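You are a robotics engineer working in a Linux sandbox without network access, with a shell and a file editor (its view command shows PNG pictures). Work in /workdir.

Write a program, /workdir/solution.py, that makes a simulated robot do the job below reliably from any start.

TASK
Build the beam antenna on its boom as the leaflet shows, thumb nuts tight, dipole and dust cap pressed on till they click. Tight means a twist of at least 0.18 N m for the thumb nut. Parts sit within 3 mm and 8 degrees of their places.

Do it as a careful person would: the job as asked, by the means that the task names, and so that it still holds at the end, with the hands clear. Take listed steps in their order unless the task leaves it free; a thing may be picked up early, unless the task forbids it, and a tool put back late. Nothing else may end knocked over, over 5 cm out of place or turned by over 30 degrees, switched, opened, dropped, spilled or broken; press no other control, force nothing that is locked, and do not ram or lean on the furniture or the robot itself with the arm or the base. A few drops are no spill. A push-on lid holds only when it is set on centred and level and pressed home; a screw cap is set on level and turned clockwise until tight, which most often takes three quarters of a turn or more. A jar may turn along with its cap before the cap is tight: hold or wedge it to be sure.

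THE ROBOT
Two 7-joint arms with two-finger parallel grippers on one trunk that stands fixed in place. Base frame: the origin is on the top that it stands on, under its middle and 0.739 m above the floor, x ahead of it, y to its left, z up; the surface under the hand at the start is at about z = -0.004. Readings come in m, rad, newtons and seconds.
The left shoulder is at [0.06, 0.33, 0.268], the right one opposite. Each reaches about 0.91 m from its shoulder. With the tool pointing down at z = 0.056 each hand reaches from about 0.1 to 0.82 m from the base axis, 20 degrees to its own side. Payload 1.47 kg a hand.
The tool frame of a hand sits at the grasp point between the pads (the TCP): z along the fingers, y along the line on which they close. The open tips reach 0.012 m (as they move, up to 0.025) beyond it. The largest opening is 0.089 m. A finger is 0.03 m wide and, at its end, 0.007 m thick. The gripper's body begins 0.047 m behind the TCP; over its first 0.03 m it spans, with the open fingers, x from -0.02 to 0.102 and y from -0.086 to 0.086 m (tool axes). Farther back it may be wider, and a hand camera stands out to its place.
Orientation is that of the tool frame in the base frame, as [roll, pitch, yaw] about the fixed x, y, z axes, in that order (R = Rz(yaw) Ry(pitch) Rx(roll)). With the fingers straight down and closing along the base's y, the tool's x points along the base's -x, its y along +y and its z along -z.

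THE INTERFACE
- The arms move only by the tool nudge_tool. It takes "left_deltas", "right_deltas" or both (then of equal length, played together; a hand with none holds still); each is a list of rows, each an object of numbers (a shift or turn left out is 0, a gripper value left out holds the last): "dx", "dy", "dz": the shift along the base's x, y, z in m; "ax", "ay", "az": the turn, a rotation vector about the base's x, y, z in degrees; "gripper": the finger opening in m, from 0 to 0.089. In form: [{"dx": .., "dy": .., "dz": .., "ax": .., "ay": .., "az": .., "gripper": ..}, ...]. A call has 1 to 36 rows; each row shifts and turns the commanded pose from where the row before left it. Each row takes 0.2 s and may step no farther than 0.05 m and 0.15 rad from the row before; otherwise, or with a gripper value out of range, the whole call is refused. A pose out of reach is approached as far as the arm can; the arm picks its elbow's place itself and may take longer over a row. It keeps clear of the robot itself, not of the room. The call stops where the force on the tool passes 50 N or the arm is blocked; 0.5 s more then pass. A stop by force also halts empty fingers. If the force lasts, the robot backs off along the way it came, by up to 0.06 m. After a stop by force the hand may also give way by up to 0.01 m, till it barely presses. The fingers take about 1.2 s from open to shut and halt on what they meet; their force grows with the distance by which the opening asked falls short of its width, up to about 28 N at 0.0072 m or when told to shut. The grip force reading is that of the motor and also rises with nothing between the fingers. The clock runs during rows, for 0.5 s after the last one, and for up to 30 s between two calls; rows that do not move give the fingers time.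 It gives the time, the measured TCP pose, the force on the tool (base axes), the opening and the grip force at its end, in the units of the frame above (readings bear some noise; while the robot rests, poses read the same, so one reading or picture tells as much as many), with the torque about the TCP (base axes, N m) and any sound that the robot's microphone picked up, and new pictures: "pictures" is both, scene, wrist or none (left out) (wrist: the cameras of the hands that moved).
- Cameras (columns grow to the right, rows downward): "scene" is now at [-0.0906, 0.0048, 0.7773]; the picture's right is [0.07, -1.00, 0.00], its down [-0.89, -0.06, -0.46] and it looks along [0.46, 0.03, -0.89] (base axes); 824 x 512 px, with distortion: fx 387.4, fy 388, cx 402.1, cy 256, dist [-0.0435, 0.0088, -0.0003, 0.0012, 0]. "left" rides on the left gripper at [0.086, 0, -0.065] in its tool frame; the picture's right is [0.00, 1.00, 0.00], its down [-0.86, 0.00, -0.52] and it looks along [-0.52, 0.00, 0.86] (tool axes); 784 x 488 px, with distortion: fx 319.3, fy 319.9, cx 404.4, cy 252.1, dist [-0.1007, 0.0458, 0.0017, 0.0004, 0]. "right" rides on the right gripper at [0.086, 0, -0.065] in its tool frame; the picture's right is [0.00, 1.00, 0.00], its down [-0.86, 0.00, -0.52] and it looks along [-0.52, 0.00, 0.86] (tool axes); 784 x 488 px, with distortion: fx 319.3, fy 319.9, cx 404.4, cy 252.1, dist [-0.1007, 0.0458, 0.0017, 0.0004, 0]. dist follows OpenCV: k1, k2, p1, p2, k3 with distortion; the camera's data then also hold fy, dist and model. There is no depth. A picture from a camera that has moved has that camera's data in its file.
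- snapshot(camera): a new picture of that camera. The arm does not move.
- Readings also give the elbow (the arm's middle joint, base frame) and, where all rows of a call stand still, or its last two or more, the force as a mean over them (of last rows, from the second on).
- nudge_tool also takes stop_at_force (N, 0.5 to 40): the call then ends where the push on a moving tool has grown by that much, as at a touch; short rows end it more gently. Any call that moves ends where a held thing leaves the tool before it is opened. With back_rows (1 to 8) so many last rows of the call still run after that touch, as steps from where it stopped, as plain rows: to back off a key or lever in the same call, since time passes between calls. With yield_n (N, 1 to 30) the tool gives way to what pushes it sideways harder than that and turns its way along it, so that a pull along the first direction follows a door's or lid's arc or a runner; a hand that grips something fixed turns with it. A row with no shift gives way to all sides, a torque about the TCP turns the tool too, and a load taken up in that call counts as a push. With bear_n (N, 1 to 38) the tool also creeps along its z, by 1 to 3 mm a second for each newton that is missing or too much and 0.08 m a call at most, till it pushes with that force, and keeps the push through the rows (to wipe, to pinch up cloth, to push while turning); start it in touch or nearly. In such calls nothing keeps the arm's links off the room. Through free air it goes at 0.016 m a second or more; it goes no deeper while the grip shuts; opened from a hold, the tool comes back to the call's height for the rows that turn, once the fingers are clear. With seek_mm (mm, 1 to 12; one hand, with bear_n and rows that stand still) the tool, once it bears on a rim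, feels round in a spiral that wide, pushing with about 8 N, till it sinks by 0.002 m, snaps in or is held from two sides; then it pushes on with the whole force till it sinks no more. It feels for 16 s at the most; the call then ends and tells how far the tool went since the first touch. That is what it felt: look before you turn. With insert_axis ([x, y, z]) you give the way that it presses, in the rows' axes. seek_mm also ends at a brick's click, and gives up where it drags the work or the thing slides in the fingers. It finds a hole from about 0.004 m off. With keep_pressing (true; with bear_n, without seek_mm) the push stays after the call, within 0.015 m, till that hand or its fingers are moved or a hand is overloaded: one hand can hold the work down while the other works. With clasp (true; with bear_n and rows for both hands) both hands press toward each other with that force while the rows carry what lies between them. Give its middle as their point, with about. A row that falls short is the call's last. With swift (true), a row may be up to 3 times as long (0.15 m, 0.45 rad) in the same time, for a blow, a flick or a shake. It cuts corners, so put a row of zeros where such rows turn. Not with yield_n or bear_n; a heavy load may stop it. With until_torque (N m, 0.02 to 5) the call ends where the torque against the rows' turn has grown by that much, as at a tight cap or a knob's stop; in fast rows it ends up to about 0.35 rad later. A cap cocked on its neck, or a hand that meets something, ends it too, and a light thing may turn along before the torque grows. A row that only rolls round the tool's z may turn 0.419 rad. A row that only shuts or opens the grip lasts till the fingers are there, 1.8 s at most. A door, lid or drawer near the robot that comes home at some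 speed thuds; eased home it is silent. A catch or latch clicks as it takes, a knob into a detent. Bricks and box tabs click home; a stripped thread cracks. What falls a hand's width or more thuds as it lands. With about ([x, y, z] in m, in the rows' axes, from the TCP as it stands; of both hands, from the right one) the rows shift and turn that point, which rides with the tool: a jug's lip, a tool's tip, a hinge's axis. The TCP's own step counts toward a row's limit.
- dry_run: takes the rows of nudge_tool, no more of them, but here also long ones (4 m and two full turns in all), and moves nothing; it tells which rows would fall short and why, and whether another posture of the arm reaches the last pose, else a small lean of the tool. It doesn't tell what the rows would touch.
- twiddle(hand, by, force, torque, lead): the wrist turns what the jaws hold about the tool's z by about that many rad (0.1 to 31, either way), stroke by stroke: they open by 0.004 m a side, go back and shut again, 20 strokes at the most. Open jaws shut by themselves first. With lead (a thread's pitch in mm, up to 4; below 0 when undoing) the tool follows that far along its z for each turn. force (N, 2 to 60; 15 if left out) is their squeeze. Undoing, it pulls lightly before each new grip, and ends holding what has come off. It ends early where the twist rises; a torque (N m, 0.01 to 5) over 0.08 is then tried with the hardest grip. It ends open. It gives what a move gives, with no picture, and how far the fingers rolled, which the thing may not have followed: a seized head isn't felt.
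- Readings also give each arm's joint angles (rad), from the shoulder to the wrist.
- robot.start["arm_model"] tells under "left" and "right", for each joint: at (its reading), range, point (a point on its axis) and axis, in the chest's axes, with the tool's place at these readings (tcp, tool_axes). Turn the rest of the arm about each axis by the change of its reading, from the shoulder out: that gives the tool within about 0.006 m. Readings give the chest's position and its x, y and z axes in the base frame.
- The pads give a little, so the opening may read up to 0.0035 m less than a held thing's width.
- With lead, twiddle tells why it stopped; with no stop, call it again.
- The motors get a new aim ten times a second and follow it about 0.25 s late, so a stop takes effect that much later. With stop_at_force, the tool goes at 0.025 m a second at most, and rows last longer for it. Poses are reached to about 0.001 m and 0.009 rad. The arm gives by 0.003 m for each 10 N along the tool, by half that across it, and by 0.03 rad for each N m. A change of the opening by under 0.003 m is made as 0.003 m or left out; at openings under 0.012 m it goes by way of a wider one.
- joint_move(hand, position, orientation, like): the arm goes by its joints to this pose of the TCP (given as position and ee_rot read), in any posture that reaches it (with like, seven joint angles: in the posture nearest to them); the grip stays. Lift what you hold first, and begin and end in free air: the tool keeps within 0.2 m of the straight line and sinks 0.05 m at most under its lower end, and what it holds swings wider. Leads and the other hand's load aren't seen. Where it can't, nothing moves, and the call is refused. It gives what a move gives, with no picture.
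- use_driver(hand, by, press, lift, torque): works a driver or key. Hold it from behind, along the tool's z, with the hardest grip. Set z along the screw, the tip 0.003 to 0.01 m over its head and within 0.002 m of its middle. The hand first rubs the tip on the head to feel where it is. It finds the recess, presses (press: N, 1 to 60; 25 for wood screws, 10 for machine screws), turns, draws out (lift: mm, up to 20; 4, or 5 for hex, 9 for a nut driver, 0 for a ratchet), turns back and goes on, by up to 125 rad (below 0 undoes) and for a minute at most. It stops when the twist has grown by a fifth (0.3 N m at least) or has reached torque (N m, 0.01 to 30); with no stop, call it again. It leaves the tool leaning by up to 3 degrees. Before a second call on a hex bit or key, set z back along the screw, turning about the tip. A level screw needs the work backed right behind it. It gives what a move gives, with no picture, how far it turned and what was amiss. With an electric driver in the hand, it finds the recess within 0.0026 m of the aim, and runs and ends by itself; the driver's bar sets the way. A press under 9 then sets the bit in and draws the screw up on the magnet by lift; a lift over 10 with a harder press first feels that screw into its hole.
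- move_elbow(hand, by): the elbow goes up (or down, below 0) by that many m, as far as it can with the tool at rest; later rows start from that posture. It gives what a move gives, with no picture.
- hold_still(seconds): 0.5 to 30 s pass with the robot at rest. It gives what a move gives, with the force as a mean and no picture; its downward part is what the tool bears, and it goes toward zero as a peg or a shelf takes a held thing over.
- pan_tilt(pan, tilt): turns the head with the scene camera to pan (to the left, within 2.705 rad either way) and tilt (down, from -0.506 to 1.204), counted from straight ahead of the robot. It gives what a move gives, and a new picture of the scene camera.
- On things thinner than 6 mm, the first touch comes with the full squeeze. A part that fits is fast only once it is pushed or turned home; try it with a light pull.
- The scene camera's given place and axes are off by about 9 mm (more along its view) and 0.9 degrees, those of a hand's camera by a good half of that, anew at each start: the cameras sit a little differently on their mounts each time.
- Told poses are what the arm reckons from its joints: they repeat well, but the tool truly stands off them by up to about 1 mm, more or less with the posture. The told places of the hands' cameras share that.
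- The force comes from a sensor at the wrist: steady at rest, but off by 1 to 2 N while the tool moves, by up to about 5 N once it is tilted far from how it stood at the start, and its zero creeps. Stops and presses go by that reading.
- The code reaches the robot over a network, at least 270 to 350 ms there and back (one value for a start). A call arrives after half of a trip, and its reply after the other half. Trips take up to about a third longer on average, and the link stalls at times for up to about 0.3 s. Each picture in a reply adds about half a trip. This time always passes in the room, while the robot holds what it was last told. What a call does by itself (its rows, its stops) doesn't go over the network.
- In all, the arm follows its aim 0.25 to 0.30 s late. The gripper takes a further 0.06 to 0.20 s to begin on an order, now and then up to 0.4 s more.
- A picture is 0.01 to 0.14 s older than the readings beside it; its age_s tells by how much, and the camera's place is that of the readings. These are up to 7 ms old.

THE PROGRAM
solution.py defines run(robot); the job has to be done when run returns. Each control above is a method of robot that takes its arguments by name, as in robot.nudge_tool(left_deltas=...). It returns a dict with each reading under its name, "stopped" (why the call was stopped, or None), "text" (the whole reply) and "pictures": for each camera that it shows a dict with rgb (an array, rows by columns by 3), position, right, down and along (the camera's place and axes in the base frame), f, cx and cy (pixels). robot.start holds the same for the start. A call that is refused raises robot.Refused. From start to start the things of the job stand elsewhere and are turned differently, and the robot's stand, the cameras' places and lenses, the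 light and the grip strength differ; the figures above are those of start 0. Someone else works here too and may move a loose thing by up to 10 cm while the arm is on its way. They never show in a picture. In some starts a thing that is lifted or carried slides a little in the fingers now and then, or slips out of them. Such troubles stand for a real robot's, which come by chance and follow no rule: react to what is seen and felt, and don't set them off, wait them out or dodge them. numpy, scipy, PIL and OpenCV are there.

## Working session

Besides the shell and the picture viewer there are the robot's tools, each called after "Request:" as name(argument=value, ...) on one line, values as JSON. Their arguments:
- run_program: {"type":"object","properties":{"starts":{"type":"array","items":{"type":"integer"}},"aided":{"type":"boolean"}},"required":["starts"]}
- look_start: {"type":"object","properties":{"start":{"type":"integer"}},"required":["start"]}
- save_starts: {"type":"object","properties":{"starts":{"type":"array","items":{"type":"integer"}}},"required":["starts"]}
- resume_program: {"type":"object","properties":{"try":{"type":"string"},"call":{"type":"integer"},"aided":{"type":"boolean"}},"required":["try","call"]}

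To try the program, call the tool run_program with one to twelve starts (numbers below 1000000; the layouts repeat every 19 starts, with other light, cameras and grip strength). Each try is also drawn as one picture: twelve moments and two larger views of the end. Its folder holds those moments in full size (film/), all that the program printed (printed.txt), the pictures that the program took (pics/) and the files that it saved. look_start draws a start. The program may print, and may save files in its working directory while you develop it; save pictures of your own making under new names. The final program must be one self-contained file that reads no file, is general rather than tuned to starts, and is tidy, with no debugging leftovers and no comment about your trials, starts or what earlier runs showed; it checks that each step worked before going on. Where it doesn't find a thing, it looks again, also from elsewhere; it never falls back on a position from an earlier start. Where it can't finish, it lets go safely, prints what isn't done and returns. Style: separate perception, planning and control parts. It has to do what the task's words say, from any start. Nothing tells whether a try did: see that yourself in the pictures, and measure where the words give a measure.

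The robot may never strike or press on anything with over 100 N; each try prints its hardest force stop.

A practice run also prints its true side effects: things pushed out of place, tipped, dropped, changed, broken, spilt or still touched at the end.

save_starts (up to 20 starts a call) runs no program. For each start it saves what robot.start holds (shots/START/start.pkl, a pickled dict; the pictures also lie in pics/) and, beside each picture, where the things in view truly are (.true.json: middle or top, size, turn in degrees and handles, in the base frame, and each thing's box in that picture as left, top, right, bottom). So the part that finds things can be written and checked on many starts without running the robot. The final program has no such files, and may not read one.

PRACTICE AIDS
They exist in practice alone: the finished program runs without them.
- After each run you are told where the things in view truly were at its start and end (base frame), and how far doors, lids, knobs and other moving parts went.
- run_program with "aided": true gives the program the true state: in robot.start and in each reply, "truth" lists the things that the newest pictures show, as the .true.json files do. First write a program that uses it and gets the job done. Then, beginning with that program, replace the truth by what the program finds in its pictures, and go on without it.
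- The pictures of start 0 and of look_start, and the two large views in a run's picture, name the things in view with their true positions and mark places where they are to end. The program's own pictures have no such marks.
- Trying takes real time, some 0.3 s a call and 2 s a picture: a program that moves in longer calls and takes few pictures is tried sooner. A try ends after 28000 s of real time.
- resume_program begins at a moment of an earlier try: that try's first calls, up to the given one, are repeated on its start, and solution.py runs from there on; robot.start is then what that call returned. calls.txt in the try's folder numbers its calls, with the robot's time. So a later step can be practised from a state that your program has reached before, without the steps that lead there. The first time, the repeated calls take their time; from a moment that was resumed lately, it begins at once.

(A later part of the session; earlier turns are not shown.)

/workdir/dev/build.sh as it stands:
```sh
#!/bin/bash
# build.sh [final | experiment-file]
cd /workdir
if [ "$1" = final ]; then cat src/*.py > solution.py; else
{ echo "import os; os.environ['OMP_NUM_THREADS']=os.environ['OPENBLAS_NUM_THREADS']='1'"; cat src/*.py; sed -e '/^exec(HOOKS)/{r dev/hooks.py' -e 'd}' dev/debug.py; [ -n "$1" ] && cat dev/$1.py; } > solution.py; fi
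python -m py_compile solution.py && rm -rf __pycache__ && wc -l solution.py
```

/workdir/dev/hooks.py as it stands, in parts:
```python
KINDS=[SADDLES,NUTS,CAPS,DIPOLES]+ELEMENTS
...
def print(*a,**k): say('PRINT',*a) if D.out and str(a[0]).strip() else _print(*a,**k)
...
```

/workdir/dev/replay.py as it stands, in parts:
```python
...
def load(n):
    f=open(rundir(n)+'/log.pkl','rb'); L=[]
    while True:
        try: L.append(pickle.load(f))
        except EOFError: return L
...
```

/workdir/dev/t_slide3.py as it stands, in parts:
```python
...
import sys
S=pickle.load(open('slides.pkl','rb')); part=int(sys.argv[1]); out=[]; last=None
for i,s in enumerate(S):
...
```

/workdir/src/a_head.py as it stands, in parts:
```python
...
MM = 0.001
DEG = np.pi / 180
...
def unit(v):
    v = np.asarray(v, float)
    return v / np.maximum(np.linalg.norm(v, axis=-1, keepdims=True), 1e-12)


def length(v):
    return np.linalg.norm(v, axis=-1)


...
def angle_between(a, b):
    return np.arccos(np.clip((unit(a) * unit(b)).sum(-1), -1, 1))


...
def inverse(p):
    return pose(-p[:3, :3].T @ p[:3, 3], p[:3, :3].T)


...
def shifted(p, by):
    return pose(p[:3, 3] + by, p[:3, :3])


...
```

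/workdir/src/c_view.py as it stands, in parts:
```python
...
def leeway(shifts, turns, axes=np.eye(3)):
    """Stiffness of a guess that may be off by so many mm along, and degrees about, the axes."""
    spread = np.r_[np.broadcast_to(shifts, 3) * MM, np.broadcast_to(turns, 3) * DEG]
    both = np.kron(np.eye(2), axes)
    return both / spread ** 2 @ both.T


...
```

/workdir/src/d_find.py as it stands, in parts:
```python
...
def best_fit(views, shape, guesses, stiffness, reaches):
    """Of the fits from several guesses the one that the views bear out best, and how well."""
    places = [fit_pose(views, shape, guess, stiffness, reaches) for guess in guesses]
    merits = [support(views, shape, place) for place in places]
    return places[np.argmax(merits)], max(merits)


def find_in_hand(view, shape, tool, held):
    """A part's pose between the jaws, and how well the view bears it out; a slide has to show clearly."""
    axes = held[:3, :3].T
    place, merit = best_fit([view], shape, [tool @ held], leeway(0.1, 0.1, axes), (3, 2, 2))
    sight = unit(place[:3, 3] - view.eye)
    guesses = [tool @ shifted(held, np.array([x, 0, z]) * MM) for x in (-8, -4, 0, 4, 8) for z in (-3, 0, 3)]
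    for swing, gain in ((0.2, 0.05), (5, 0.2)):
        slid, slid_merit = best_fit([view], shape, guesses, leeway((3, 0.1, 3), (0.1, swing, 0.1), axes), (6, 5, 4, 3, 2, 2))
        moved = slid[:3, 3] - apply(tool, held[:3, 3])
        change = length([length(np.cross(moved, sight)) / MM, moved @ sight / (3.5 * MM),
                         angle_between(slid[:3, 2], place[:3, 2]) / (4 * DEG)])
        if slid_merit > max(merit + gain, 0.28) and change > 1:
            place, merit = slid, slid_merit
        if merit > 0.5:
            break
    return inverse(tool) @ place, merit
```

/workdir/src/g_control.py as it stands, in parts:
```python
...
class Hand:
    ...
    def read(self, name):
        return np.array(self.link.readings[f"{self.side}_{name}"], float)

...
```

```bash
cd /workdir/dev && cat > t_slide4.py <<'E'
from replay import *
S=pickle.load(open('slides.pkl','rb')); O=sorted(pickle.load(open('slides0.pkl','rb'))+pickle.load(open('slides1.pkl','rb')),key=lambda o:o[0])
def old(R,s,eye):
    place,merit=R['0']; sight=unit(place[:3,3]-eye)
    for k,gain in (('f0.2',.05),('f5',.2)):
        slid,m=R[k]; moved=slid[:3,3]-s['b0'][:3,3]
        ch=length([length(np.cross(moved,sight))/MM,moved@sight/(3.5*MM),angle_between(slid[:3,2],place[:3,2])/(4*DEG)])
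        if m>max(merit+gain,.28) and ch>1: place,merit=slid,m
        if merit>.5: break
    return place,merit
def new(g,gain,least,ok,gain2):
    def f(R,s,eye):
        place,merit=R['0']; p,m=R[g]
        if m>max(merit+gain,.28):
            merit=m
            if length(p[:3,3]-s['b0'][:3,3])>least*MM: place=p
        if merit<ok:
            p,m=R['f5']
            if m>max(merit+gain2,.28): place,merit=p,m
        return place,merit
    return f
def ev(name,f,v=0):
    E=[]
    for i,R,eye in O:
        s=S[i]; p,m=f(R,s,eye); e=s['tool'][:3,:3]@(p[:3,3]-s['tp'])/MM; E.append((length(e[:2]),abs(e[2])))
        if v and (E[-1][0]>1.9 or E[-1][1]>2.5): print('   ',s['n'][1:].replace('_start',':'),s['c'],KINDS[s['kind']].name[:6],'true',((s['tp']-s['b0'][:3,3])/MM).round(1),'tilt',s['tilt'],'e',e.round(1),*['%s%s%.2f'%(k,((R[k][0]-s['b0'])[[0,2],3]/MM).round(1),R[k][1]) for k in ('0','g0.1','f5')])
    E=np.array(E); print(name,'rms',np.sqrt((E**2).mean(0)).round(3),'lat>1.5,2,3',[(E[:,0]>t).sum() for t in (1.5,2,3)],'z>2,3',[(E[:,1]>t).sum() for t in (2,3)])
ev('old',old)
for a in itertools.product(('g0.03','g0.1'),(.05,),(0,1.3),(.45,.6),(.2,.3)): ev(a,new(*a))
ev('pick',new('g0.1',.05,1.3,.45,.2),1)
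E
python t_slide4.py | sed 's/np.int64//g'
```

```text
old rms [0.89 0.95] lat>1.5,2,3 [(42), (27), (15)] z>2,3 [(18), (13)]
('g0.03', 0.05, 0, 0.45, 0.2) rms [0.73 0.66] lat>1.5,2,3 [(20), (8), (3)] z>2,3 [(8), (3)]
('g0.03', 0.05, 0, 0.45, 0.3) rms [0.72 0.65] lat>1.5,2,3 [(18), (8), (3)] z>2,3 [(7), (3)]
('g0.03', 0.05, 0, 0.6, 0.2) rms [0.71 0.66] lat>1.5,2,3 [(20), (7), (2)] z>2,3 [(8), (3)]
('g0.03', 0.05, 0, 0.6, 0.3) rms [0.72 0.65] lat>1.5,2,3 [(18), (8), (3)] z>2,3 [(7), (3)]
('g0.03', 0.05, 1.3, 0.45, 0.2) rms [0.72 0.69] lat>1.5,2,3 [(18), (8), (3)] z>2,3 [(8), (3)]
('g0.03', 0.05, 1.3, 0.45, 0.3) rms [0.72 0.69] lat>1.5,2,3 [(16), (8), (3)] z>2,3 [(7), (3)]
('g0.03', 0.05, 1.3, 0.6, 0.2) rms [0.71 0.69] lat>1.5,2,3 [(18), (7), (2)] z>2,3 [(8), (3)]
('g0.03', 0.05, 1.3, 0.6, 0.3) rms [0.72 0.69] lat>1.5,2,3 [(16), (8), (3)] z>2,3 [(7), (3)]
('g0.1', 0.05, 0, 0.45, 0.2) rms [0.72 0.65] lat>1.5,2,3 [(19), (8), (3)] z>2,3 [(8), (3)]
('g0.1', 0.05, 0, 0.45, 0.3) rms [0.72 0.64] lat>1.5,2,3 [(17), (8), (3)] z>2,3 [(7), (3)]
('g0.1', 0.05, 0, 0.6, 0.2) rms [0.71 0.64] lat>1.5,2,3 [(18), (7), (2)] z>2,3 [(8), (3)]
('g0.1', 0.05, 0, 0.6, 0.3) rms [0.72 0.64] lat>1.5,2,3 [(17), (8), (3)] z>2,3 [(7), (3)]
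('g0.1', 0.05, 1.3, 0.45, 0.2) rms [0.72 0.69] lat>1.5,2,3 [(18), (8), (3)] z>2,3 [(9), (3)]
('g0.1', 0.05, 1.3, 0.45, 0.3) rms [0.72 0.68] lat>1.5,2,3 [(16), (8), (3)] z>2,3 [(8), (3)]
('g0.1', 0.05, 1.3, 0.6, 0.2) rms [0.71 0.69] lat>1.5,2,3 [(17), (7), (2)] z>2,3 [(9), (3)]
('g0.1', 0.05, 1.3, 0.6, 0.3) rms [0.72 0.68] lat>1.5,2,3 [(16), (8), (3)] z>2,3 [(8), (3)]
    22:43 87 saddle true [-2.7 -0.  -0. ] tilt 0 e [-2.6  0.5 -0. ] 0[-0.1 -0. ]0.81 g0.1[-0.  -0.1]0.82 f5[-0.6  0.4]0.85
    22:44 354 gold e true [ 0.2 -0.1  2.6] tilt 0 e [-0.3 -0.5  2.6] 0[-0.1  0. ]0.73 g0.1[0.1 1.6]0.77 f5[0.6 1.2]0.86
    22:48 215 saddle true [ 0.2  0.2 -0.6] tilt 0 e [-0.2  0.  -2.6] 0[0.1 0.1]0.44 g0.1[-1.1  1.7]0.62 f5[-0.7 -1.3]0.66
    22:53 81 saddle true [ 0.7  0.7 -2.5] tilt 1 e [ 2.  -0.7 -1.7] 0[-0.1 -0.1]0.59 g0.1[-0.2 -0.5]0.73 f5[ 0.6 -1.5]0.78
    27:73 80 saddle true [ 0.5  0.5 -0.2] tilt 0 e [-0.   1.8  2.8] 0[0.1 0.1]0.36 g0.1[0.  0.6]0.42 f5[ 2.3 -2.9]0.70
    28:102 76 saddle true [-2.6  0.6 -0. ] tilt 0 e [ 2.5 -0.  -0.6] 0[-0.1 -0.1]0.28 g0.1[-0.3 -1. ]0.66 f5[-1.1 -0.1]0.65
    28:102 159 saddle true [-1.9  1.5  0.7] tilt 1 e [-0.1 -2.2  0.8] 0[-0.2 -0.2]0.55 g0.1[-0.1 -0.7]0.67 f5[-1.4  0.6]0.80
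    28:102 722 dust c true [-0.3  0.5  1.2] tilt 0 e [ 0.8  0.6 -4. ] 0[0. 0.]0.21 g0.1[-4.2  2.4]0.58 f5[-2.   0.4]0.64
    28:105 445 blue e true [ 0.1 -0.4 -0.3] tilt 1 e [-2.6 -1.8 -4.2] 0[0. 0.]0.29 g0.1[0. 0.]0.30 f5[1.  4.9]0.67
    28:78 592 thumb  true [-4.  -0.4  2.4] tilt 16 e [3.1 3.2 1.1] 0[-0.1 -0.1]0.35 g0.1[-0.2 -0.5]0.45 f5[-4.1  3.4]0.74
    28:78 597 thumb  true [-2.9 -0.3  1.8] tilt 1 e [-3.4  0.5  0.1] 0[-0.  -0.1]0.22 g0.1[-0.3 -0.5]0.43 f5[-2.8  1.9]0.51
    28:86 414 blue e true [ 0. -0. -0.] tilt 1 e [ 0.  -0.  -4.1] 0[-0. -0.]0.02 g0.1[2.9 2.9]0.50 f5[3.4 2.4]0.53
    28:87 1227 thumb  true [ 2.4 -0.1  6. ] tilt 1 e [-0.8  2.3 -1.4] 0[0. 0.]0.09 g0.1[-0.   7.4]0.49 f5[3.5 4.4]0.63
pick rms [0.72 0.69] lat>1.5,2,3 [(18), (8), (3)] z>2,3 [(9), (3)]
```

```bash
cd /workdir/dev && python - <<'E'
s=open('../src/d_find.py').read(); i=s.index('def find_in_hand')
s=s[:i]+'''def find_in_hand(view, shape, tool, held):
    """A part's pose between the jaws, and how well the view bears it out.

    One view hardly tells depth, so the part is taken to have slid straight down, if at all, unless that fits badly.
    """
    before = tool @ held
    place, merit = best_fit([view], shape, [before], leeway(0.1, 0.1), (3, 2, 2))
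    sunk = [shifted(before, -depth * MM * Z) for depth in range(-2, 7, 2)]
    anywhere = [tool @ shifted(held, np.array([x, 0, z]) * MM) for x in range(-8, 9, 4) for z in (-3, 0, 3)]
    for guesses, stiffness, gain in ((sunk, leeway((0.1, 0.1, 3), 0.2, before[:3, :3].T), 0.05),
                                     (anywhere, leeway((3, 0.1, 3), (0.1, 5, 0.1), held[:3, :3].T), 0.2)):
        slid, slid_merit = best_fit([view], shape, guesses, stiffness, (6, 5, 4, 3, 2, 2))
        if slid_merit > max(merit + gain, 0.28):
            place, merit = slid, slid_merit
        if merit > 0.6:
            break
    return inverse(tool) @ place, merit
'''
open('../src/d_find.py','w').write(s)
E
./build.sh
```

```text
2508 solution.py
```

Request:
run_program(starts=[76,77,79,80,81,84,90,92,93,94,106,107], aided=true)

```text
start 76: the program ran to its end; ended at 2062 s after 896 calls; force stops 0; side effects: none; picture: runs/031_start76/film.png
truly, at the start (base frame, m): element saddle middle [0.216, 0.057, 0.002], turned 132.0 degrees; red element middle [0.308, 0.356, 0.013], turned -75.0 degrees; element saddle middle [0.383, -0.179, 0.003], turned 66.0 degrees; gold element middle [0.289, 0.429, 0.013], turned -75.0 degrees; element saddle middle [0.246, -0.425, 0.002], turned -128.0 degrees; green element middle [0.317, 0.319, 0.013], turned -75.0 degrees; element saddle middle [0.226, -0.348, 0.002], turned -26.0 degrees; blue element middle [0.298, 0.393, 0.013], turned -75.0 degrees; thumb nut middle [0.133, -0.145, -0.002], turned 118.0 degrees; thumb nut middle [0.17, -0.26, -0.002], turned 101.0 degrees; thumb nut middle [0.576, -0.236, -0.002], turned 118.0 degrees; thumb nut middle [0.511, -0.2, -0.002], turned 178.0 degrees; loop dipole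 middle [0.329, 0.275, 0.022], turned -75.0 degrees; dust cap middle [0.334, -0.464, -0.001], turned -11.0 degrees; antenna boom middle [0.313, 0.019, 0.039], turned -82.0 degrees; antenna leaflet middle [0.563, 0.069, 0.124], turned -83.0 degrees
truly, at the end (base frame, m): element saddle middle [0.337, -0.142, 0.065], turned 98.0 degrees; red element middle [0.29, 0.18, 0.075], turned -82.0 degrees; element saddle middle [0.29, 0.18, 0.065], turned 98.0 degrees; gold element middle [0.313, 0.027, 0.075], turned -82.0 degrees; element saddle middle [0.325, -0.057, 0.065], turned -82.0 degrees; green element middle [0.325, -0.057, 0.075], turned -82.0 degrees; element saddle middle [0.313, 0.026, 0.065], turned -82.0 degrees; blue element middle [0.337, -0.142, 0.075], turned -82.0 degrees; thumb nut middle [0.29, 0.18, 0.086], turned 165.0 degrees; thumb nut middle [0.312, 0.027, 0.086], turned 44.0 degrees; thumb nut middle [0.337, -0.141, 0.086], turned 90.0 degrees; thumb nut middle [0.324, -0.057, 0.086], turned 165.0 degrees; loop dipole middle [0.301, 0.106, 0.086], turned -82.0 degrees; dust cap middle [0.301, 0.106, 0.103], turned 148.0 degrees; repeater antenna middle [0.326, 0.559, 0.038], turned -82.0 degrees; steward radio middle [0.304, -0.719, 0.07], turned -84.0 degrees

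start 77: the program ran to its end; ended at 1921 s after 798 calls; force stops 0; side effects: none; picture: runs/031_start77/film.png
truly, at the start (base frame, m): element saddle middle [0.28, -0.227, 0.013], turned -28.0 degrees; red element middle [0.374, 0.375, 0.021], turned -91.0 degrees; element saddle middle [0.63, -0.357, 0.01], turned 110.0 degrees; gold element middle [0.375, 0.451, 0.021], turned -91.0 degrees; element saddle middle [0.485, -0.023, 0.01], turned -92.0 degrees; green element middle [0.373, 0.337, 0.021], turned -91.0 degrees; element saddle middle [0.463, -0.467, 0.01], turned 30.0 degrees; blue element middle [0.375, 0.413, 0.021], turned -91.0 degrees; thumb nut middle [0.319, -0.276, 0.014], turned -176.0 degrees; thumb nut middle [0.33, -0.336, 0.014], turned -116.0 degrees; thumb nut middle [0.201, -0.379, 0.006], turned 117.0 degrees; thumb nut middle [0.504, -0.309, 0.008], turned -12.0 degrees; loop dipole middle [0.324, 0.276, 0.02], turned -126.0 degrees; dust cap middle [0.461, -0.365, 0.014], turned 28.0 degrees; parts board middle [0.395, -0.291, 0.003], turned -87.0 degrees; antenna boom middle [0.365, 0.017, 0.047], turned -88.0 degrees
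truly, at the end (base frame, m): element saddle middle [0.359, 0.18, 0.073], turned 92.0 degrees; red element middle [0.359, 0.179, 0.083], turned -88.0 degrees; element saddle middle [0.371, -0.146, 0.073], turned 92.0 degrees; gold element middle [0.364, 0.024, 0.083], turned 92.0 degrees; element saddle middle [0.365, 0.024, 0.073], turned -88.0 degrees; green element middle [0.367, -0.06, 0.083], turned -89.0 degrees; element saddle middle [0.368, -0.061, 0.073], turned 92.0 degrees; blue element middle [0.371, -0.145, 0.083], turned -88.0 degrees; thumb nut middle [0.365, 0.025, 0.094], turned 178.0 degrees; thumb nut middle [0.368, -0.06, 0.094], turned -103.0 degrees; thumb nut middle [0.359, 0.179, 0.094], turned 109.0 degrees; thumb nut middle [0.371, -0.145, 0.094], turned 9.0 degrees; loop dipole middle [0.362, 0.105, 0.094], turned 92.0 degrees; dust cap middle [0.362, 0.105, 0.111], turned 128.0 degrees; plan key middle [0.276, 0.546, 0.03], turned -88.0 degrees; steward radio middle [0.278, -0.717, 0.077], turned -90.0 degrees

start 79: the program ran to its end; ended at 2161 s after 935 calls; force stops 0; side effects: none; picture: runs/031_start79/film.png
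truly, at the start (base frame, m): element saddle middle [0.398, -0.296, 0.013], turned 21.0 degrees; red element middle [0.23, 0.397, 0.016], turned -60.0 degrees; element saddle middle [0.304, -0.18, 0.013], turned 142.0 degrees; gold element middle [0.192, 0.463, 0.016], turned -60.0 degrees; element saddle middle [0.375, -0.4, 0.005], turned -33.0 degrees; green element middle [0.248, 0.364, 0.016], turned -60.0 degrees; element saddle middle [0.39, -0.023, 0.005], turned -163.0 degrees; blue element middle [0.211, 0.43, 0.016], turned -60.0 degrees; thumb nut middle [0.475, -0.212, 0.001], turned -26.0 degrees; thumb nut middle [0.4, -0.174, 0.009], turned 72.0 degrees; thumb nut middle [0.356, -0.218, 0.009], turned 176.0 degrees; thumb nut middle [0.265, -0.435, 0.001], turned -94.0 degrees; loop dipole middle [0.375, 0.383, 0.01], turned 32.0 degrees; dust cap middle [0.333, -0.264, 0.009], turned -49.0 degrees; antenna leaflet middle [0.527, 0.075, 0.126], turned -89.0 degrees; antenna boom middle [0.29, 0.058, 0.042], turned -87.0 degrees
truly, at the end (base frame, m): element saddle middle [0.281, 0.22, 0.068], turned 93.0 degrees; red element middle [0.28, 0.22, 0.078], turned -87.0 degrees; element saddle middle [0.289, 0.066, 0.068], turned 94.0 degrees; gold element middle [0.29, 0.066, 0.078], turned 93.0 degrees; element saddle middle [0.295, -0.02, 0.068], turned 92.0 degrees; green element middle [0.295, -0.02, 0.078], turned 92.0 degrees; element saddle middle [0.3, -0.104, 0.068], turned 93.0 degrees; blue element middle [0.3, -0.104, 0.078], turned -86.0 degrees; thumb nut middle [0.28, 0.22, 0.089], turned 58.0 degrees; thumb nut middle [0.289, 0.065, 0.089], turned 81.0 degrees; thumb nut middle [0.299, -0.105, 0.089], turned -150.0 degrees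; thumb nut middle [0.294, -0.02, 0.089], turned -110.0 degrees; loop dipole middle [0.285, 0.145, 0.088], turned 93.0 degrees; dust cap middle [0.285, 0.145, 0.106], turned 46.0 degrees; steward radio middle [0.22, -0.678, 0.072], turned -89.0 degrees; steward radio middle [0.331, -0.671, 0.072], turned -85.0 degrees

start 80: the program ran to its end; ended at 2036 s after 865 calls; force stops 0; side effects: none; picture: runs/031_start80/film.png
truly, at the start (base frame, m): element saddle middle [0.247, -0.347, 0.003], turned 56.0 degrees; red element middle [0.291, 0.347, 0.014], turned -52.0 degrees; element saddle middle [0.579, -0.42, 0.003], turned -136.0 degrees; gold element middle [0.244, 0.406, 0.014], turned -52.0 degrees; element saddle middle [0.492, -0.307, 0.011], turned -161.0 degrees; green element middle [0.314, 0.317, 0.014], turned -52.0 degrees; element saddle middle [0.188, -0.189, 0.003], turned -23.0 degrees; blue element middle [0.267, 0.377, 0.014], turned -52.0 degrees; thumb nut middle [0.216, -0.247, -0.001], turned -173.0 degrees; thumb nut middle [0.29, -0.442, -0.001], turned 136.0 degrees; thumb nut middle [0.386, -0.213, 0.007], turned -104.0 degrees; thumb nut middle [0.221, -0.03, -0.001], turned 99.0 degrees; loop dipole middle [0.322, 0.235, 0.013], turned -24.0 degrees; dust cap middle [0.443, -0.301, 0.008], turned 82.0 degrees; parts board middle [0.452, -0.299, -0.004], turned -83.0 degrees; antenna boom middle [0.375, 0.024, 0.04], turned -81.0 degrees
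truly, at the end (base frame, m): element saddle middle [0.35, 0.185, 0.066], turned 100.0 degrees; red element middle [0.35, 0.185, 0.076], turned -81.0 degrees; element saddle middle [0.387, -0.052, 0.066], turned -81.0 degrees; gold element middle [0.374, 0.032, 0.076], turned -81.0 degrees; element saddle middle [0.401, -0.136, 0.066], turned -81.0 degrees; green element middle [0.387, -0.052, 0.076], turned -81.0 degrees; element saddle middle [0.374, 0.032, 0.066], turned -81.0 degrees; blue element middle [0.401, -0.136, 0.076], turned -81.0 degrees; thumb nut middle [0.35, 0.185, 0.087], turned 143.0 degrees; thumb nut middle [0.387, -0.052, 0.087], turned -160.0 degrees; thumb nut middle [0.401, -0.136, 0.087], turned -118.0 degrees; thumb nut middle [0.374, 0.032, 0.087], turned 99.0 degrees; loop dipole middle [0.362, 0.111, 0.087], turned -80.0 degrees; dust cap middle [0.362, 0.111, 0.104], turned 131.0 degrees; plan key middle [0.224, 0.54, 0.023], turned -81.0 degrees; pink channel crystal middle [0.276, 0.548, 0.018], turned -81.0 degrees

start 81: the program ran to its end; ended at 1816 s after 769 calls; force stops 0; side effects: none; picture: runs/031_start81/film.png
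truly, at the start (base frame, m): element saddle middle [0.598, -0.318, 0.008], turned 146.0 degrees; red element middle [0.365, 0.316, 0.019], turned -95.0 degrees; element saddle middle [0.453, -0.108, 0.008], turned -47.0 degrees; gold element middle [0.371, 0.391, 0.019], turned -95.0 degrees; element saddle middle [0.396, -0.563, 0.008], turned -16.0 degrees; green element middle [0.362, 0.278, 0.019], turned -95.0 degrees; element saddle middle [0.344, -0.286, 0.016], turned -131.0 degrees; blue element middle [0.368, 0.353, 0.019], turned -95.0 degrees; thumb nut middle [0.488, -0.3, 0.004], turned -178.0 degrees; thumb nut middle [0.272, -0.452, 0.008], turned 34.0 degrees; thumb nut middle [0.259, -0.359, 0.012], turned 36.0 degrees; thumb nut middle [0.435, -0.178, 0.004], turned -121.0 degrees; loop dipole middle [0.384, 0.442, 0.012], turned 81.0 degrees; dust cap middle [0.193, -0.371, 0.013], turned -107.0 degrees; antenna boom middle [0.362, -0.026, 0.045], turned -99.0 degrees; element rest middle [0.364, 0.307, 0.007], turned -95.0 degrees
truly, at the end (base frame, m): element saddle middle [0.349, -0.103, 0.071], turned -99.0 degrees; red element middle [0.387, 0.134, 0.081], turned -99.0 degrees; element saddle middle [0.337, -0.187, 0.071], turned -99.0 degrees; gold element middle [0.363, -0.018, 0.081], turned -99.0 degrees; element saddle middle [0.363, -0.018, 0.071], turned 81.0 degrees; green element middle [0.35, -0.103, 0.081], turned -98.0 degrees; element saddle middle [0.387, 0.134, 0.071], turned -99.0 degrees; blue element middle [0.336, -0.187, 0.081], turned -99.0 degrees; thumb nut middle [0.336, -0.187, 0.092], turned -141.0 degrees; thumb nut middle [0.349, -0.103, 0.092], turned -96.0 degrees; thumb nut middle [0.363, -0.019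, 0.092], turned 20.0 degrees; thumb nut middle [0.386, 0.134, 0.092], turned -56.0 degrees; loop dipole middle [0.375, 0.06, 0.092], turned -99.0 degrees; dust cap middle [0.375, 0.06, 0.109], turned -124.0 degrees; steward radio middle [0.249, -0.747, 0.076], turned -97.0 degrees; steward radio middle [0.139, -0.731, 0.076], turned -101.0 degrees

start 84: the program ran to its end; ended at 1908 s after 791 calls; force stops 0; side effects: none; picture: runs/031_start84/film.png
truly, at the start (base frame, m): element saddle middle [0.358, -0.4, 0.009], turned -46.0 degrees; red element middle [0.369, 0.471, 0.021], turned -91.0 degrees; element saddle middle [0.457, -0.24, 0.017], turned -61.0 degrees; gold element middle [0.37, 0.547, 0.021], turned -91.0 degrees; element saddle middle [0.227, 0.008, 0.009], turned 159.0 degrees; green element middle [0.369, 0.433, 0.021], turned -91.0 degrees; element saddle middle [0.449, -0.124, 0.013], turned 163.0 degrees; blue element middle [0.37, 0.509, 0.021], turned -91.0 degrees; thumb nut middle [0.304, -0.267, 0.014], turned -102.0 degrees; thumb nut middle [0.541, -0.288, 0.006], turned 56.0 degrees; thumb nut middle [0.45, -0.452, 0.006], turned -103.0 degrees; thumb nut middle [0.376, -0.192, 0.014], turned -136.0 degrees; loop dipole middle [0.296, 0.371, 0.018], turned 180.0 degrees; dust cap middle [0.139, -0.128, 0.006], turned -127.0 degrees; parts board middle [0.379, -0.238, 0.003], turned -85.0 degrees; antenna leaflet middle [0.586, 0.082, 0.131], turned -86.0 degrees
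truly, at the end (base frame, m): element saddle middle [0.344, 0.002, 0.072], turned 93.0 degrees; red element middle [0.334, 0.242, 0.082], turned 92.0 degrees; element saddle middle [0.348, -0.082, 0.072], turned -87.0 degrees; gold element middle [0.34, 0.086, 0.082], turned -88.0 degrees; element saddle middle [0.333, 0.242, 0.072], turned -88.0 degrees; green element middle [0.343, 0.002, 0.082], turned 93.0 degrees; element saddle middle [0.34, 0.087, 0.072], turned -88.0 degrees; blue element middle [0.348, -0.082, 0.082], turned -87.0 degrees; thumb nut middle [0.333, 0.242, 0.093], turned -115.0 degrees; thumb nut middle [0.344, 0.002, 0.093], turned 112.0 degrees; thumb nut middle [0.347, -0.083, 0.093], turned -101.0 degrees; thumb nut middle [0.34, 0.087, 0.093], turned -88.0 degrees; loop dipole middle [0.337, 0.167, 0.093], turned -88.0 degrees; dust cap middle [0.337, 0.167, 0.11], turned -104.0 degrees; steward radio middle [0.26, -0.655, 0.077], turned -89.0 degrees; steward radio middle [0.151, -0.659, 0.077], turned -84.0 degrees

start 90: the program ran to its end; ended at 1931 s after 815 calls; force stops 0; side effects: none; picture: runs/031_start90/film.png
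truly, at the start (base frame, m): element saddle middle [0.48, -0.299, 0.001], turned -65.0 degrees; red element middle [0.267, 0.26, 0.013], turned -88.0 degrees; element saddle middle [0.192, -0.233, 0.001], turned 102.0 degrees; gold element middle [0.264, 0.336, 0.013], turned -88.0 degrees; element saddle middle [0.162, -0.408, 0.001], turned 115.0 degrees; green element middle [0.269, 0.222, 0.013], turned -88.0 degrees; element saddle middle [0.5, -0.512, 0.005], turned -99.0 degrees; blue element middle [0.266, 0.298, 0.013], turned -88.0 degrees; thumb nut middle [0.575, -0.365, -0.002], turned -178.0 degrees; thumb nut middle [0.474, -0.243, -0.002], turned -38.0 degrees; thumb nut middle [0.174, -0.338, -0.002], turned 54.0 degrees; loop dipole middle [0.271, 0.176, 0.021], turned -88.0 degrees; dust cap middle [0.393, -0.524, 0.006], turned 79.0 degrees; antenna boom middle [0.376, -0.106, 0.039], turned -90.0 degrees; parts board middle [0.399, -0.438, -0.005], turned -90.0 degrees; antenna leaflet middle [0.63, -0.102, 0.123], turned -90.0 degrees
truly, at the end (base frame, m): element saddle middle [0.376, -0.098, 0.064], turned 90.0 degrees; red element middle [0.376, 0.057, 0.075], turned -90.0 degrees; element saddle middle [0.375, 0.057, 0.064], turned 90.0 degrees; gold element middle [0.377, -0.098, 0.075], turned -90.0 degrees; element saddle middle [0.377, -0.183, 0.064], turned 90.0 degrees; green element middle [0.376, -0.183, 0.075], turned -90.0 degrees; element saddle middle [0.377, -0.268, 0.064], turned -90.0 degrees; blue element middle [0.377, -0.268, 0.075], turned -90.0 degrees; thumb nut middle [0.377, -0.268, 0.086], turned 158.0 degrees; thumb nut middle [0.376, -0.098, 0.086], turned -9.0 degrees; thumb nut middle [0.377, -0.183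, 0.086], turned -68.0 degrees; thumb nut middle [0.375, 0.057, 0.086], turned 1.0 degrees; loop dipole middle [0.376, -0.018, 0.085], turned -90.0 degrees; dust cap middle [0.376, -0.018, 0.102], turned -141.0 degrees; orange link plug middle [0.301, 0.546, 0.014], turned -90.0 degrees; black link plug middle [0.301, 0.606, 0.014], turned -90.0 degrees

start 92: the program ran to its end; ended at 2052 s after 858 calls; force stops 0; side effects: none; picture: runs/031_start92/film.png
truly, at the start (base frame, m): element saddle middle [0.268, -0.436, 0.017], turned -116.0 degrees; red element middle [0.481, 0.308, 0.021], turned -99.0 degrees; element saddle middle [0.137, -0.227, 0.009], turned 98.0 degrees; gold element middle [0.493, 0.383, 0.021], turned -99.0 degrees; green element middle [0.475, 0.271, 0.021], turned -99.0 degrees; element saddle middle [0.187, -0.07, 0.009], turned -36.0 degrees; blue element middle [0.487, 0.346, 0.021], turned -99.0 degrees; thumb nut middle [0.109, -0.136, 0.006], turned -131.0 degrees; thumb nut middle [0.475, -0.325, 0.006], turned -137.0 degrees; thumb nut middle [0.399, -0.332, 0.006], turned -172.0 degrees; thumb nut middle [0.383, -0.468, 0.006], turned -103.0 degrees; loop dipole middle [0.468, 0.225, 0.029], turned -99.0 degrees; dust cap middle [0.382, -0.409, 0.006], turned 33.0 degrees; antenna leaflet middle [0.524, -0.067, 0.131], turned -109.0 degrees; antenna boom middle [0.312, -0.023, 0.047], turned -104.0 degrees; parts board middle [0.239, -0.351, 0.003], turned -103.0 degrees
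truly, at the end (base frame, m): element saddle middle [0.272, -0.18, 0.072], turned -105.0 degrees; red element middle [0.353, 0.135, 0.083], turned -104.0 degrees; element saddle middle [0.293, -0.097, 0.072], turned 76.0 degrees; gold element middle [0.315, -0.015, 0.083], turned -104.0 degrees; element saddle middle [0.314, -0.015, 0.072], turned 76.0 degrees; green element middle [0.294, -0.098, 0.083], turned -104.0 degrees; element saddle middle [0.352, 0.135, 0.072], turned -104.0 degrees; blue element middle [0.273, -0.18, 0.083], turned -105.0 degrees; thumb nut middle [0.352, 0.135, 0.094], turned -127.0 degrees; thumb nut middle [0.272, -0.18, 0.094], turned -112.0 degrees; thumb nut middle [0.293, -0.098, 0.094], turned -99.0 degrees; thumb nut middle [0.314, -0.015, 0.094], turned 4.0 degrees; loop dipole middle [0.334, 0.062, 0.093], turned -104.0 degrees; dust cap middle [0.334, 0.062, 0.11], turned 159.0 degrees; plan key middle [0.374, 0.51, 0.03], turned -104.0 degrees; steward radio middle [0.132, -0.73, 0.077], turned -102.0 degrees

start 93: the program ran to its end; ended at 2016 s after 909 calls; force stops 0; side effects: none; picture: runs/031_start93/film.png
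truly, at the start (base frame, m): element saddle middle [0.516, -0.377, 0.007], turned -16.0 degrees; red element middle [0.326, 0.377, 0.018], turned -89.0 degrees; element saddle middle [0.171, -0.088, 0.007], turned 44.0 degrees; gold element middle [0.325, 0.453, 0.018], turned -89.0 degrees; element saddle middle [0.254, -0.022, 0.007], turned 2.0 degrees; green element middle [0.327, 0.339, 0.018], turned -89.0 degrees; element saddle middle [0.143, -0.215, 0.007], turned 83.0 degrees; blue element middle [0.325, 0.415, 0.018], turned -89.0 degrees; thumb nut middle [0.465, -0.255, 0.003], turned -155.0 degrees; thumb nut middle [0.241, -0.344, 0.011], turned -159.0 degrees; thumb nut middle [0.29, -0.221, 0.011], turned -134.0 degrees; thumb nut middle [0.173, -0.38, 0.003], turned -60.0 degrees; loop dipole middle [0.216, 0.283, 0.012], turned -176.0 degrees; dust cap middle [0.339, -0.344, 0.012], turned 154.0 degrees; antenna boom middle [0.37, 0.01, 0.044], turned -102.0 degrees; antenna leaflet middle [0.593, -0.017, 0.129], turned -102.0 degrees
truly, at the end (base frame, m): element saddle middle [0.336, -0.15, 0.07], turned 77.0 degrees; red element middle [0.405, 0.168, 0.08], turned -103.0 degrees; element saddle middle [0.371, 0.017, 0.07], turned 78.0 degrees; gold element middle [0.371, 0.018, 0.08], turned -102.0 degrees; element saddle middle [0.353, -0.066, 0.07], turned 78.0 degrees; green element middle [0.353, -0.066, 0.08], turned -102.0 degrees; element saddle middle [0.404, 0.169, 0.07], turned -102.0 degrees; blue element middle [0.336, -0.15, 0.08], turned -103.0 degrees; thumb nut middle [0.336, -0.149, 0.091], turned -156.0 degrees; thumb nut middle [0.371, 0.017, 0.091], turned -162.0 degrees; thumb nut middle [0.353, -0.066, 0.091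], turned -178.0 degrees; thumb nut middle [0.404, 0.168, 0.091], turned -92.0 degrees; loop dipole middle [0.388, 0.095, 0.091], turned -102.0 degrees; dust cap middle [0.388, 0.095, 0.108], turned -98.0 degrees; steward radio middle [0.214, -0.703, 0.075], turned -100.0 degrees; steward radio middle [0.106, -0.68, 0.075], turned -104.0 degrees

start 94: the program ran to its end; ended at 2034 s after 852 calls; force stops 0; side effects: none; picture: runs/031_start94/film.png
truly, at the start (base frame, m): element saddle middle [0.155, 0.061, 0.007], turned 79.0 degrees; red element middle [0.354, 0.391, 0.018], turned -69.0 degrees; element saddle middle [0.237, 0.016, 0.007], turned 179.0 degrees; gold element middle [0.327, 0.462, 0.018], turned -69.0 degrees; element saddle middle [0.48, -0.277, 0.01], turned 145.0 degrees; green element middle [0.367, 0.355, 0.018], turned -69.0 degrees; element saddle middle [0.135, -0.24, 0.007], turned 91.0 degrees; blue element middle [0.34, 0.426, 0.018], turned -69.0 degrees; thumb nut middle [0.249, -0.363, 0.011], turned -167.0 degrees; thumb nut middle [0.14, -0.125, 0.003], turned 148.0 degrees; thumb nut middle [0.445, -0.077, 0.003], turned -152.0 degrees; thumb nut middle [0.496, -0.436, 0.003], turned -161.0 degrees; loop dipole middle [0.5, 0.201, 0.011], turned 167.0 degrees; dust cap middle [0.209, -0.079, 0.003], turned -101.0 degrees; element rest middle [0.357, 0.382, 0.006], turned -69.0 degrees; antenna boom middle [0.352, 0.024, 0.044], turned -99.0 degrees
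truly, at the end (base frame, m): element saddle middle [0.376, 0.185, 0.07], turned -99.0 degrees; red element middle [0.376, 0.185, 0.08], turned -99.0 degrees; element saddle middle [0.353, 0.032, 0.07], turned -99.0 degrees; gold element middle [0.353, 0.032, 0.08], turned -99.0 degrees; element saddle middle [0.327, -0.136, 0.07], turned -99.0 degrees; green element middle [0.339, -0.052, 0.08], turned -98.0 degrees; element saddle middle [0.34, -0.052, 0.07], turned 81.0 degrees; blue element middle [0.327, -0.136, 0.08], turned -99.0 degrees; thumb nut middle [0.34, -0.052, 0.091], turned -138.0 degrees; thumb nut middle [0.376, 0.185, 0.091], turned -122.0 degrees; thumb nut middle [0.353, 0.032, 0.091], turned -134.0 degrees; thumb nut middle [0.327, -0.136, 0.091], turned -89.0 degrees; loop dipole middle [0.365, 0.111, 0.091], turned -99.0 degrees; dust cap middle [0.365, 0.111, 0.108], turned -51.0 degrees; steward radio middle [0.24, -0.697, 0.074], turned -97.0 degrees; steward radio middle [0.131, -0.68, 0.074], turned -101.0 degrees

start 106: the program ran to its end; ended at 1841 s after 797 calls; force stops 0; side effects: none; picture: runs/031_start106/film.png
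truly, at the start (base frame, m): element saddle middle [0.264, -0.138, 0.01], turned 2.0 degrees; red element middle [0.389, 0.389, 0.022], turned -61.0 degrees; element saddle middle [0.356, -0.489, 0.01], turned 37.0 degrees; gold element middle [0.352, 0.455, 0.022], turned -61.0 degrees; element saddle middle [0.209, -0.367, 0.01], turned -67.0 degrees; green element middle [0.408, 0.356, 0.022], turned -61.0 degrees; element saddle middle [0.187, -0.266, 0.01], turned 170.0 degrees; blue element middle [0.371, 0.422, 0.022], turned -61.0 degrees; thumb nut middle [0.464, -0.432, 0.007], turned -25.0 degrees; thumb nut middle [0.148, -0.073, 0.007], turned 156.0 degrees; thumb nut middle [0.452, -0.211, 0.015], turned 133.0 degrees; thumb nut middle [0.533, -0.262, 0.007], turned -32.0 degrees; loop dipole middle [0.431, 0.316, 0.03], turned -61.0 degrees; dust cap middle [0.262, -0.456, 0.007], turned -153.0 degrees; element rest middle [0.394, 0.381, 0.01], turned -61.0 degrees; antenna boom middle [0.354, 0.028, 0.048], turned -88.0 degrees
truly, at the end (base frame, m): element saddle middle [0.347, 0.189, 0.073], turned 91.0 degrees; red element middle [0.347, 0.189, 0.084], turned -88.0 degrees; element saddle middle [0.36, -0.135, 0.073], turned 91.0 degrees; gold element middle [0.353, 0.035, 0.084], turned -88.0 degrees; element saddle middle [0.357, -0.049, 0.073], turned -87.0 degrees; green element middle [0.356, -0.049, 0.084], turned -87.0 degrees; element saddle middle [0.354, 0.035, 0.073], turned -88.0 degrees; blue element middle [0.36, -0.135, 0.084], turned -89.0 degrees; thumb nut middle [0.353, 0.035, 0.095], turned 85.0 degrees; thumb nut middle [0.347, 0.19, 0.095], turned 69.0 degrees; thumb nut middle [0.357, -0.05, 0.095], turned 163.0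 degrees; thumb nut middle [0.36, -0.135, 0.095], turned -40.0 degrees; loop dipole middle [0.35, 0.115, 0.094], turned -88.0 degrees; dust cap middle [0.35, 0.115, 0.111], turned -80.0 degrees; plan key middle [0.262, 0.557, 0.031], turned -88.0 degrees; steward radio middle [0.27, -0.706, 0.078], turned -90.0 degrees

start 107: the program ran to its end; ended at 1782 s after 754 calls; force stops 0; side effects: none; picture: runs/031_start107/film.png
truly, at the start (base frame, m): element saddle middle [0.257, -0.188, 0.005], turned -48.0 degrees; red element middle [0.291, 0.397, 0.017], turned -58.0 degrees; element saddle middle [0.64, -0.147, 0.005], turned 30.0 degrees; gold element middle [0.251, 0.462, 0.017], turned -58.0 degrees; element saddle middle [0.24, -0.048, 0.005], turned -7.0 degrees; green element middle [0.311, 0.365, 0.017], turned -58.0 degrees; element saddle middle [0.358, -0.487, 0.005], turned -32.0 degrees; blue element middle [0.271, 0.429, 0.017], turned -58.0 degrees; thumb nut middle [0.306, -0.348, 0.002], turned -175.0 degrees; thumb nut middle [0.238, -0.131, 0.002], turned 62.0 degrees; thumb nut middle [0.493, -0.068, 0.002], turned -101.0 degrees; thumb nut middle [0.454, -0.408, 0.002], turned 38.0 degrees; loop dipole middle [0.335, 0.325, 0.025], turned -58.0 degrees; dust cap middle [0.475, -0.451, 0.002], turned 16.0 degrees; antenna leaflet middle [0.626, 0.142, 0.127], turned -85.0 degrees; antenna boom middle [0.377, 0.03, 0.043], turned -85.0 degrees
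truly, at the end (base frame, m): element saddle middle [0.376, 0.038, 0.068], turned -84.0 degrees; red element middle [0.362, 0.192, 0.078], turned -85.0 degrees; element saddle middle [0.384, -0.046, 0.068], turned 95.0 degrees; gold element middle [0.377, 0.038, 0.078], turned -83.0 degrees; element saddle middle [0.362, 0.192, 0.068], turned -85.0 degrees; green element middle [0.384, -0.046, 0.078], turned -85.0 degrees; element saddle middle [0.392, -0.132, 0.068], turned 95.0 degrees; blue element middle [0.392, -0.132, 0.078], turned -85.0 degrees; thumb nut middle [0.384, -0.047, 0.089], turned 172.0 degrees; thumb nut middle [0.362, 0.192, 0.089], turned -12.0 degrees; thumb nut middle [0.376, 0.038, 0.089], turned -80.0 degrees; thumb nut middle [0.392, -0.131, 0.089], turned 38.0 degrees; loop dipole middle [0.369, 0.118, 0.089], turned -85.0 degrees; dust cap middle [0.369, 0.118, 0.106], turned 27.0 degrees; plan key middle [0.258, 0.554, 0.026], turned -85.0 degrees; steward radio middle [0.223, -0.716, 0.073], turned -82.0 degrees
```

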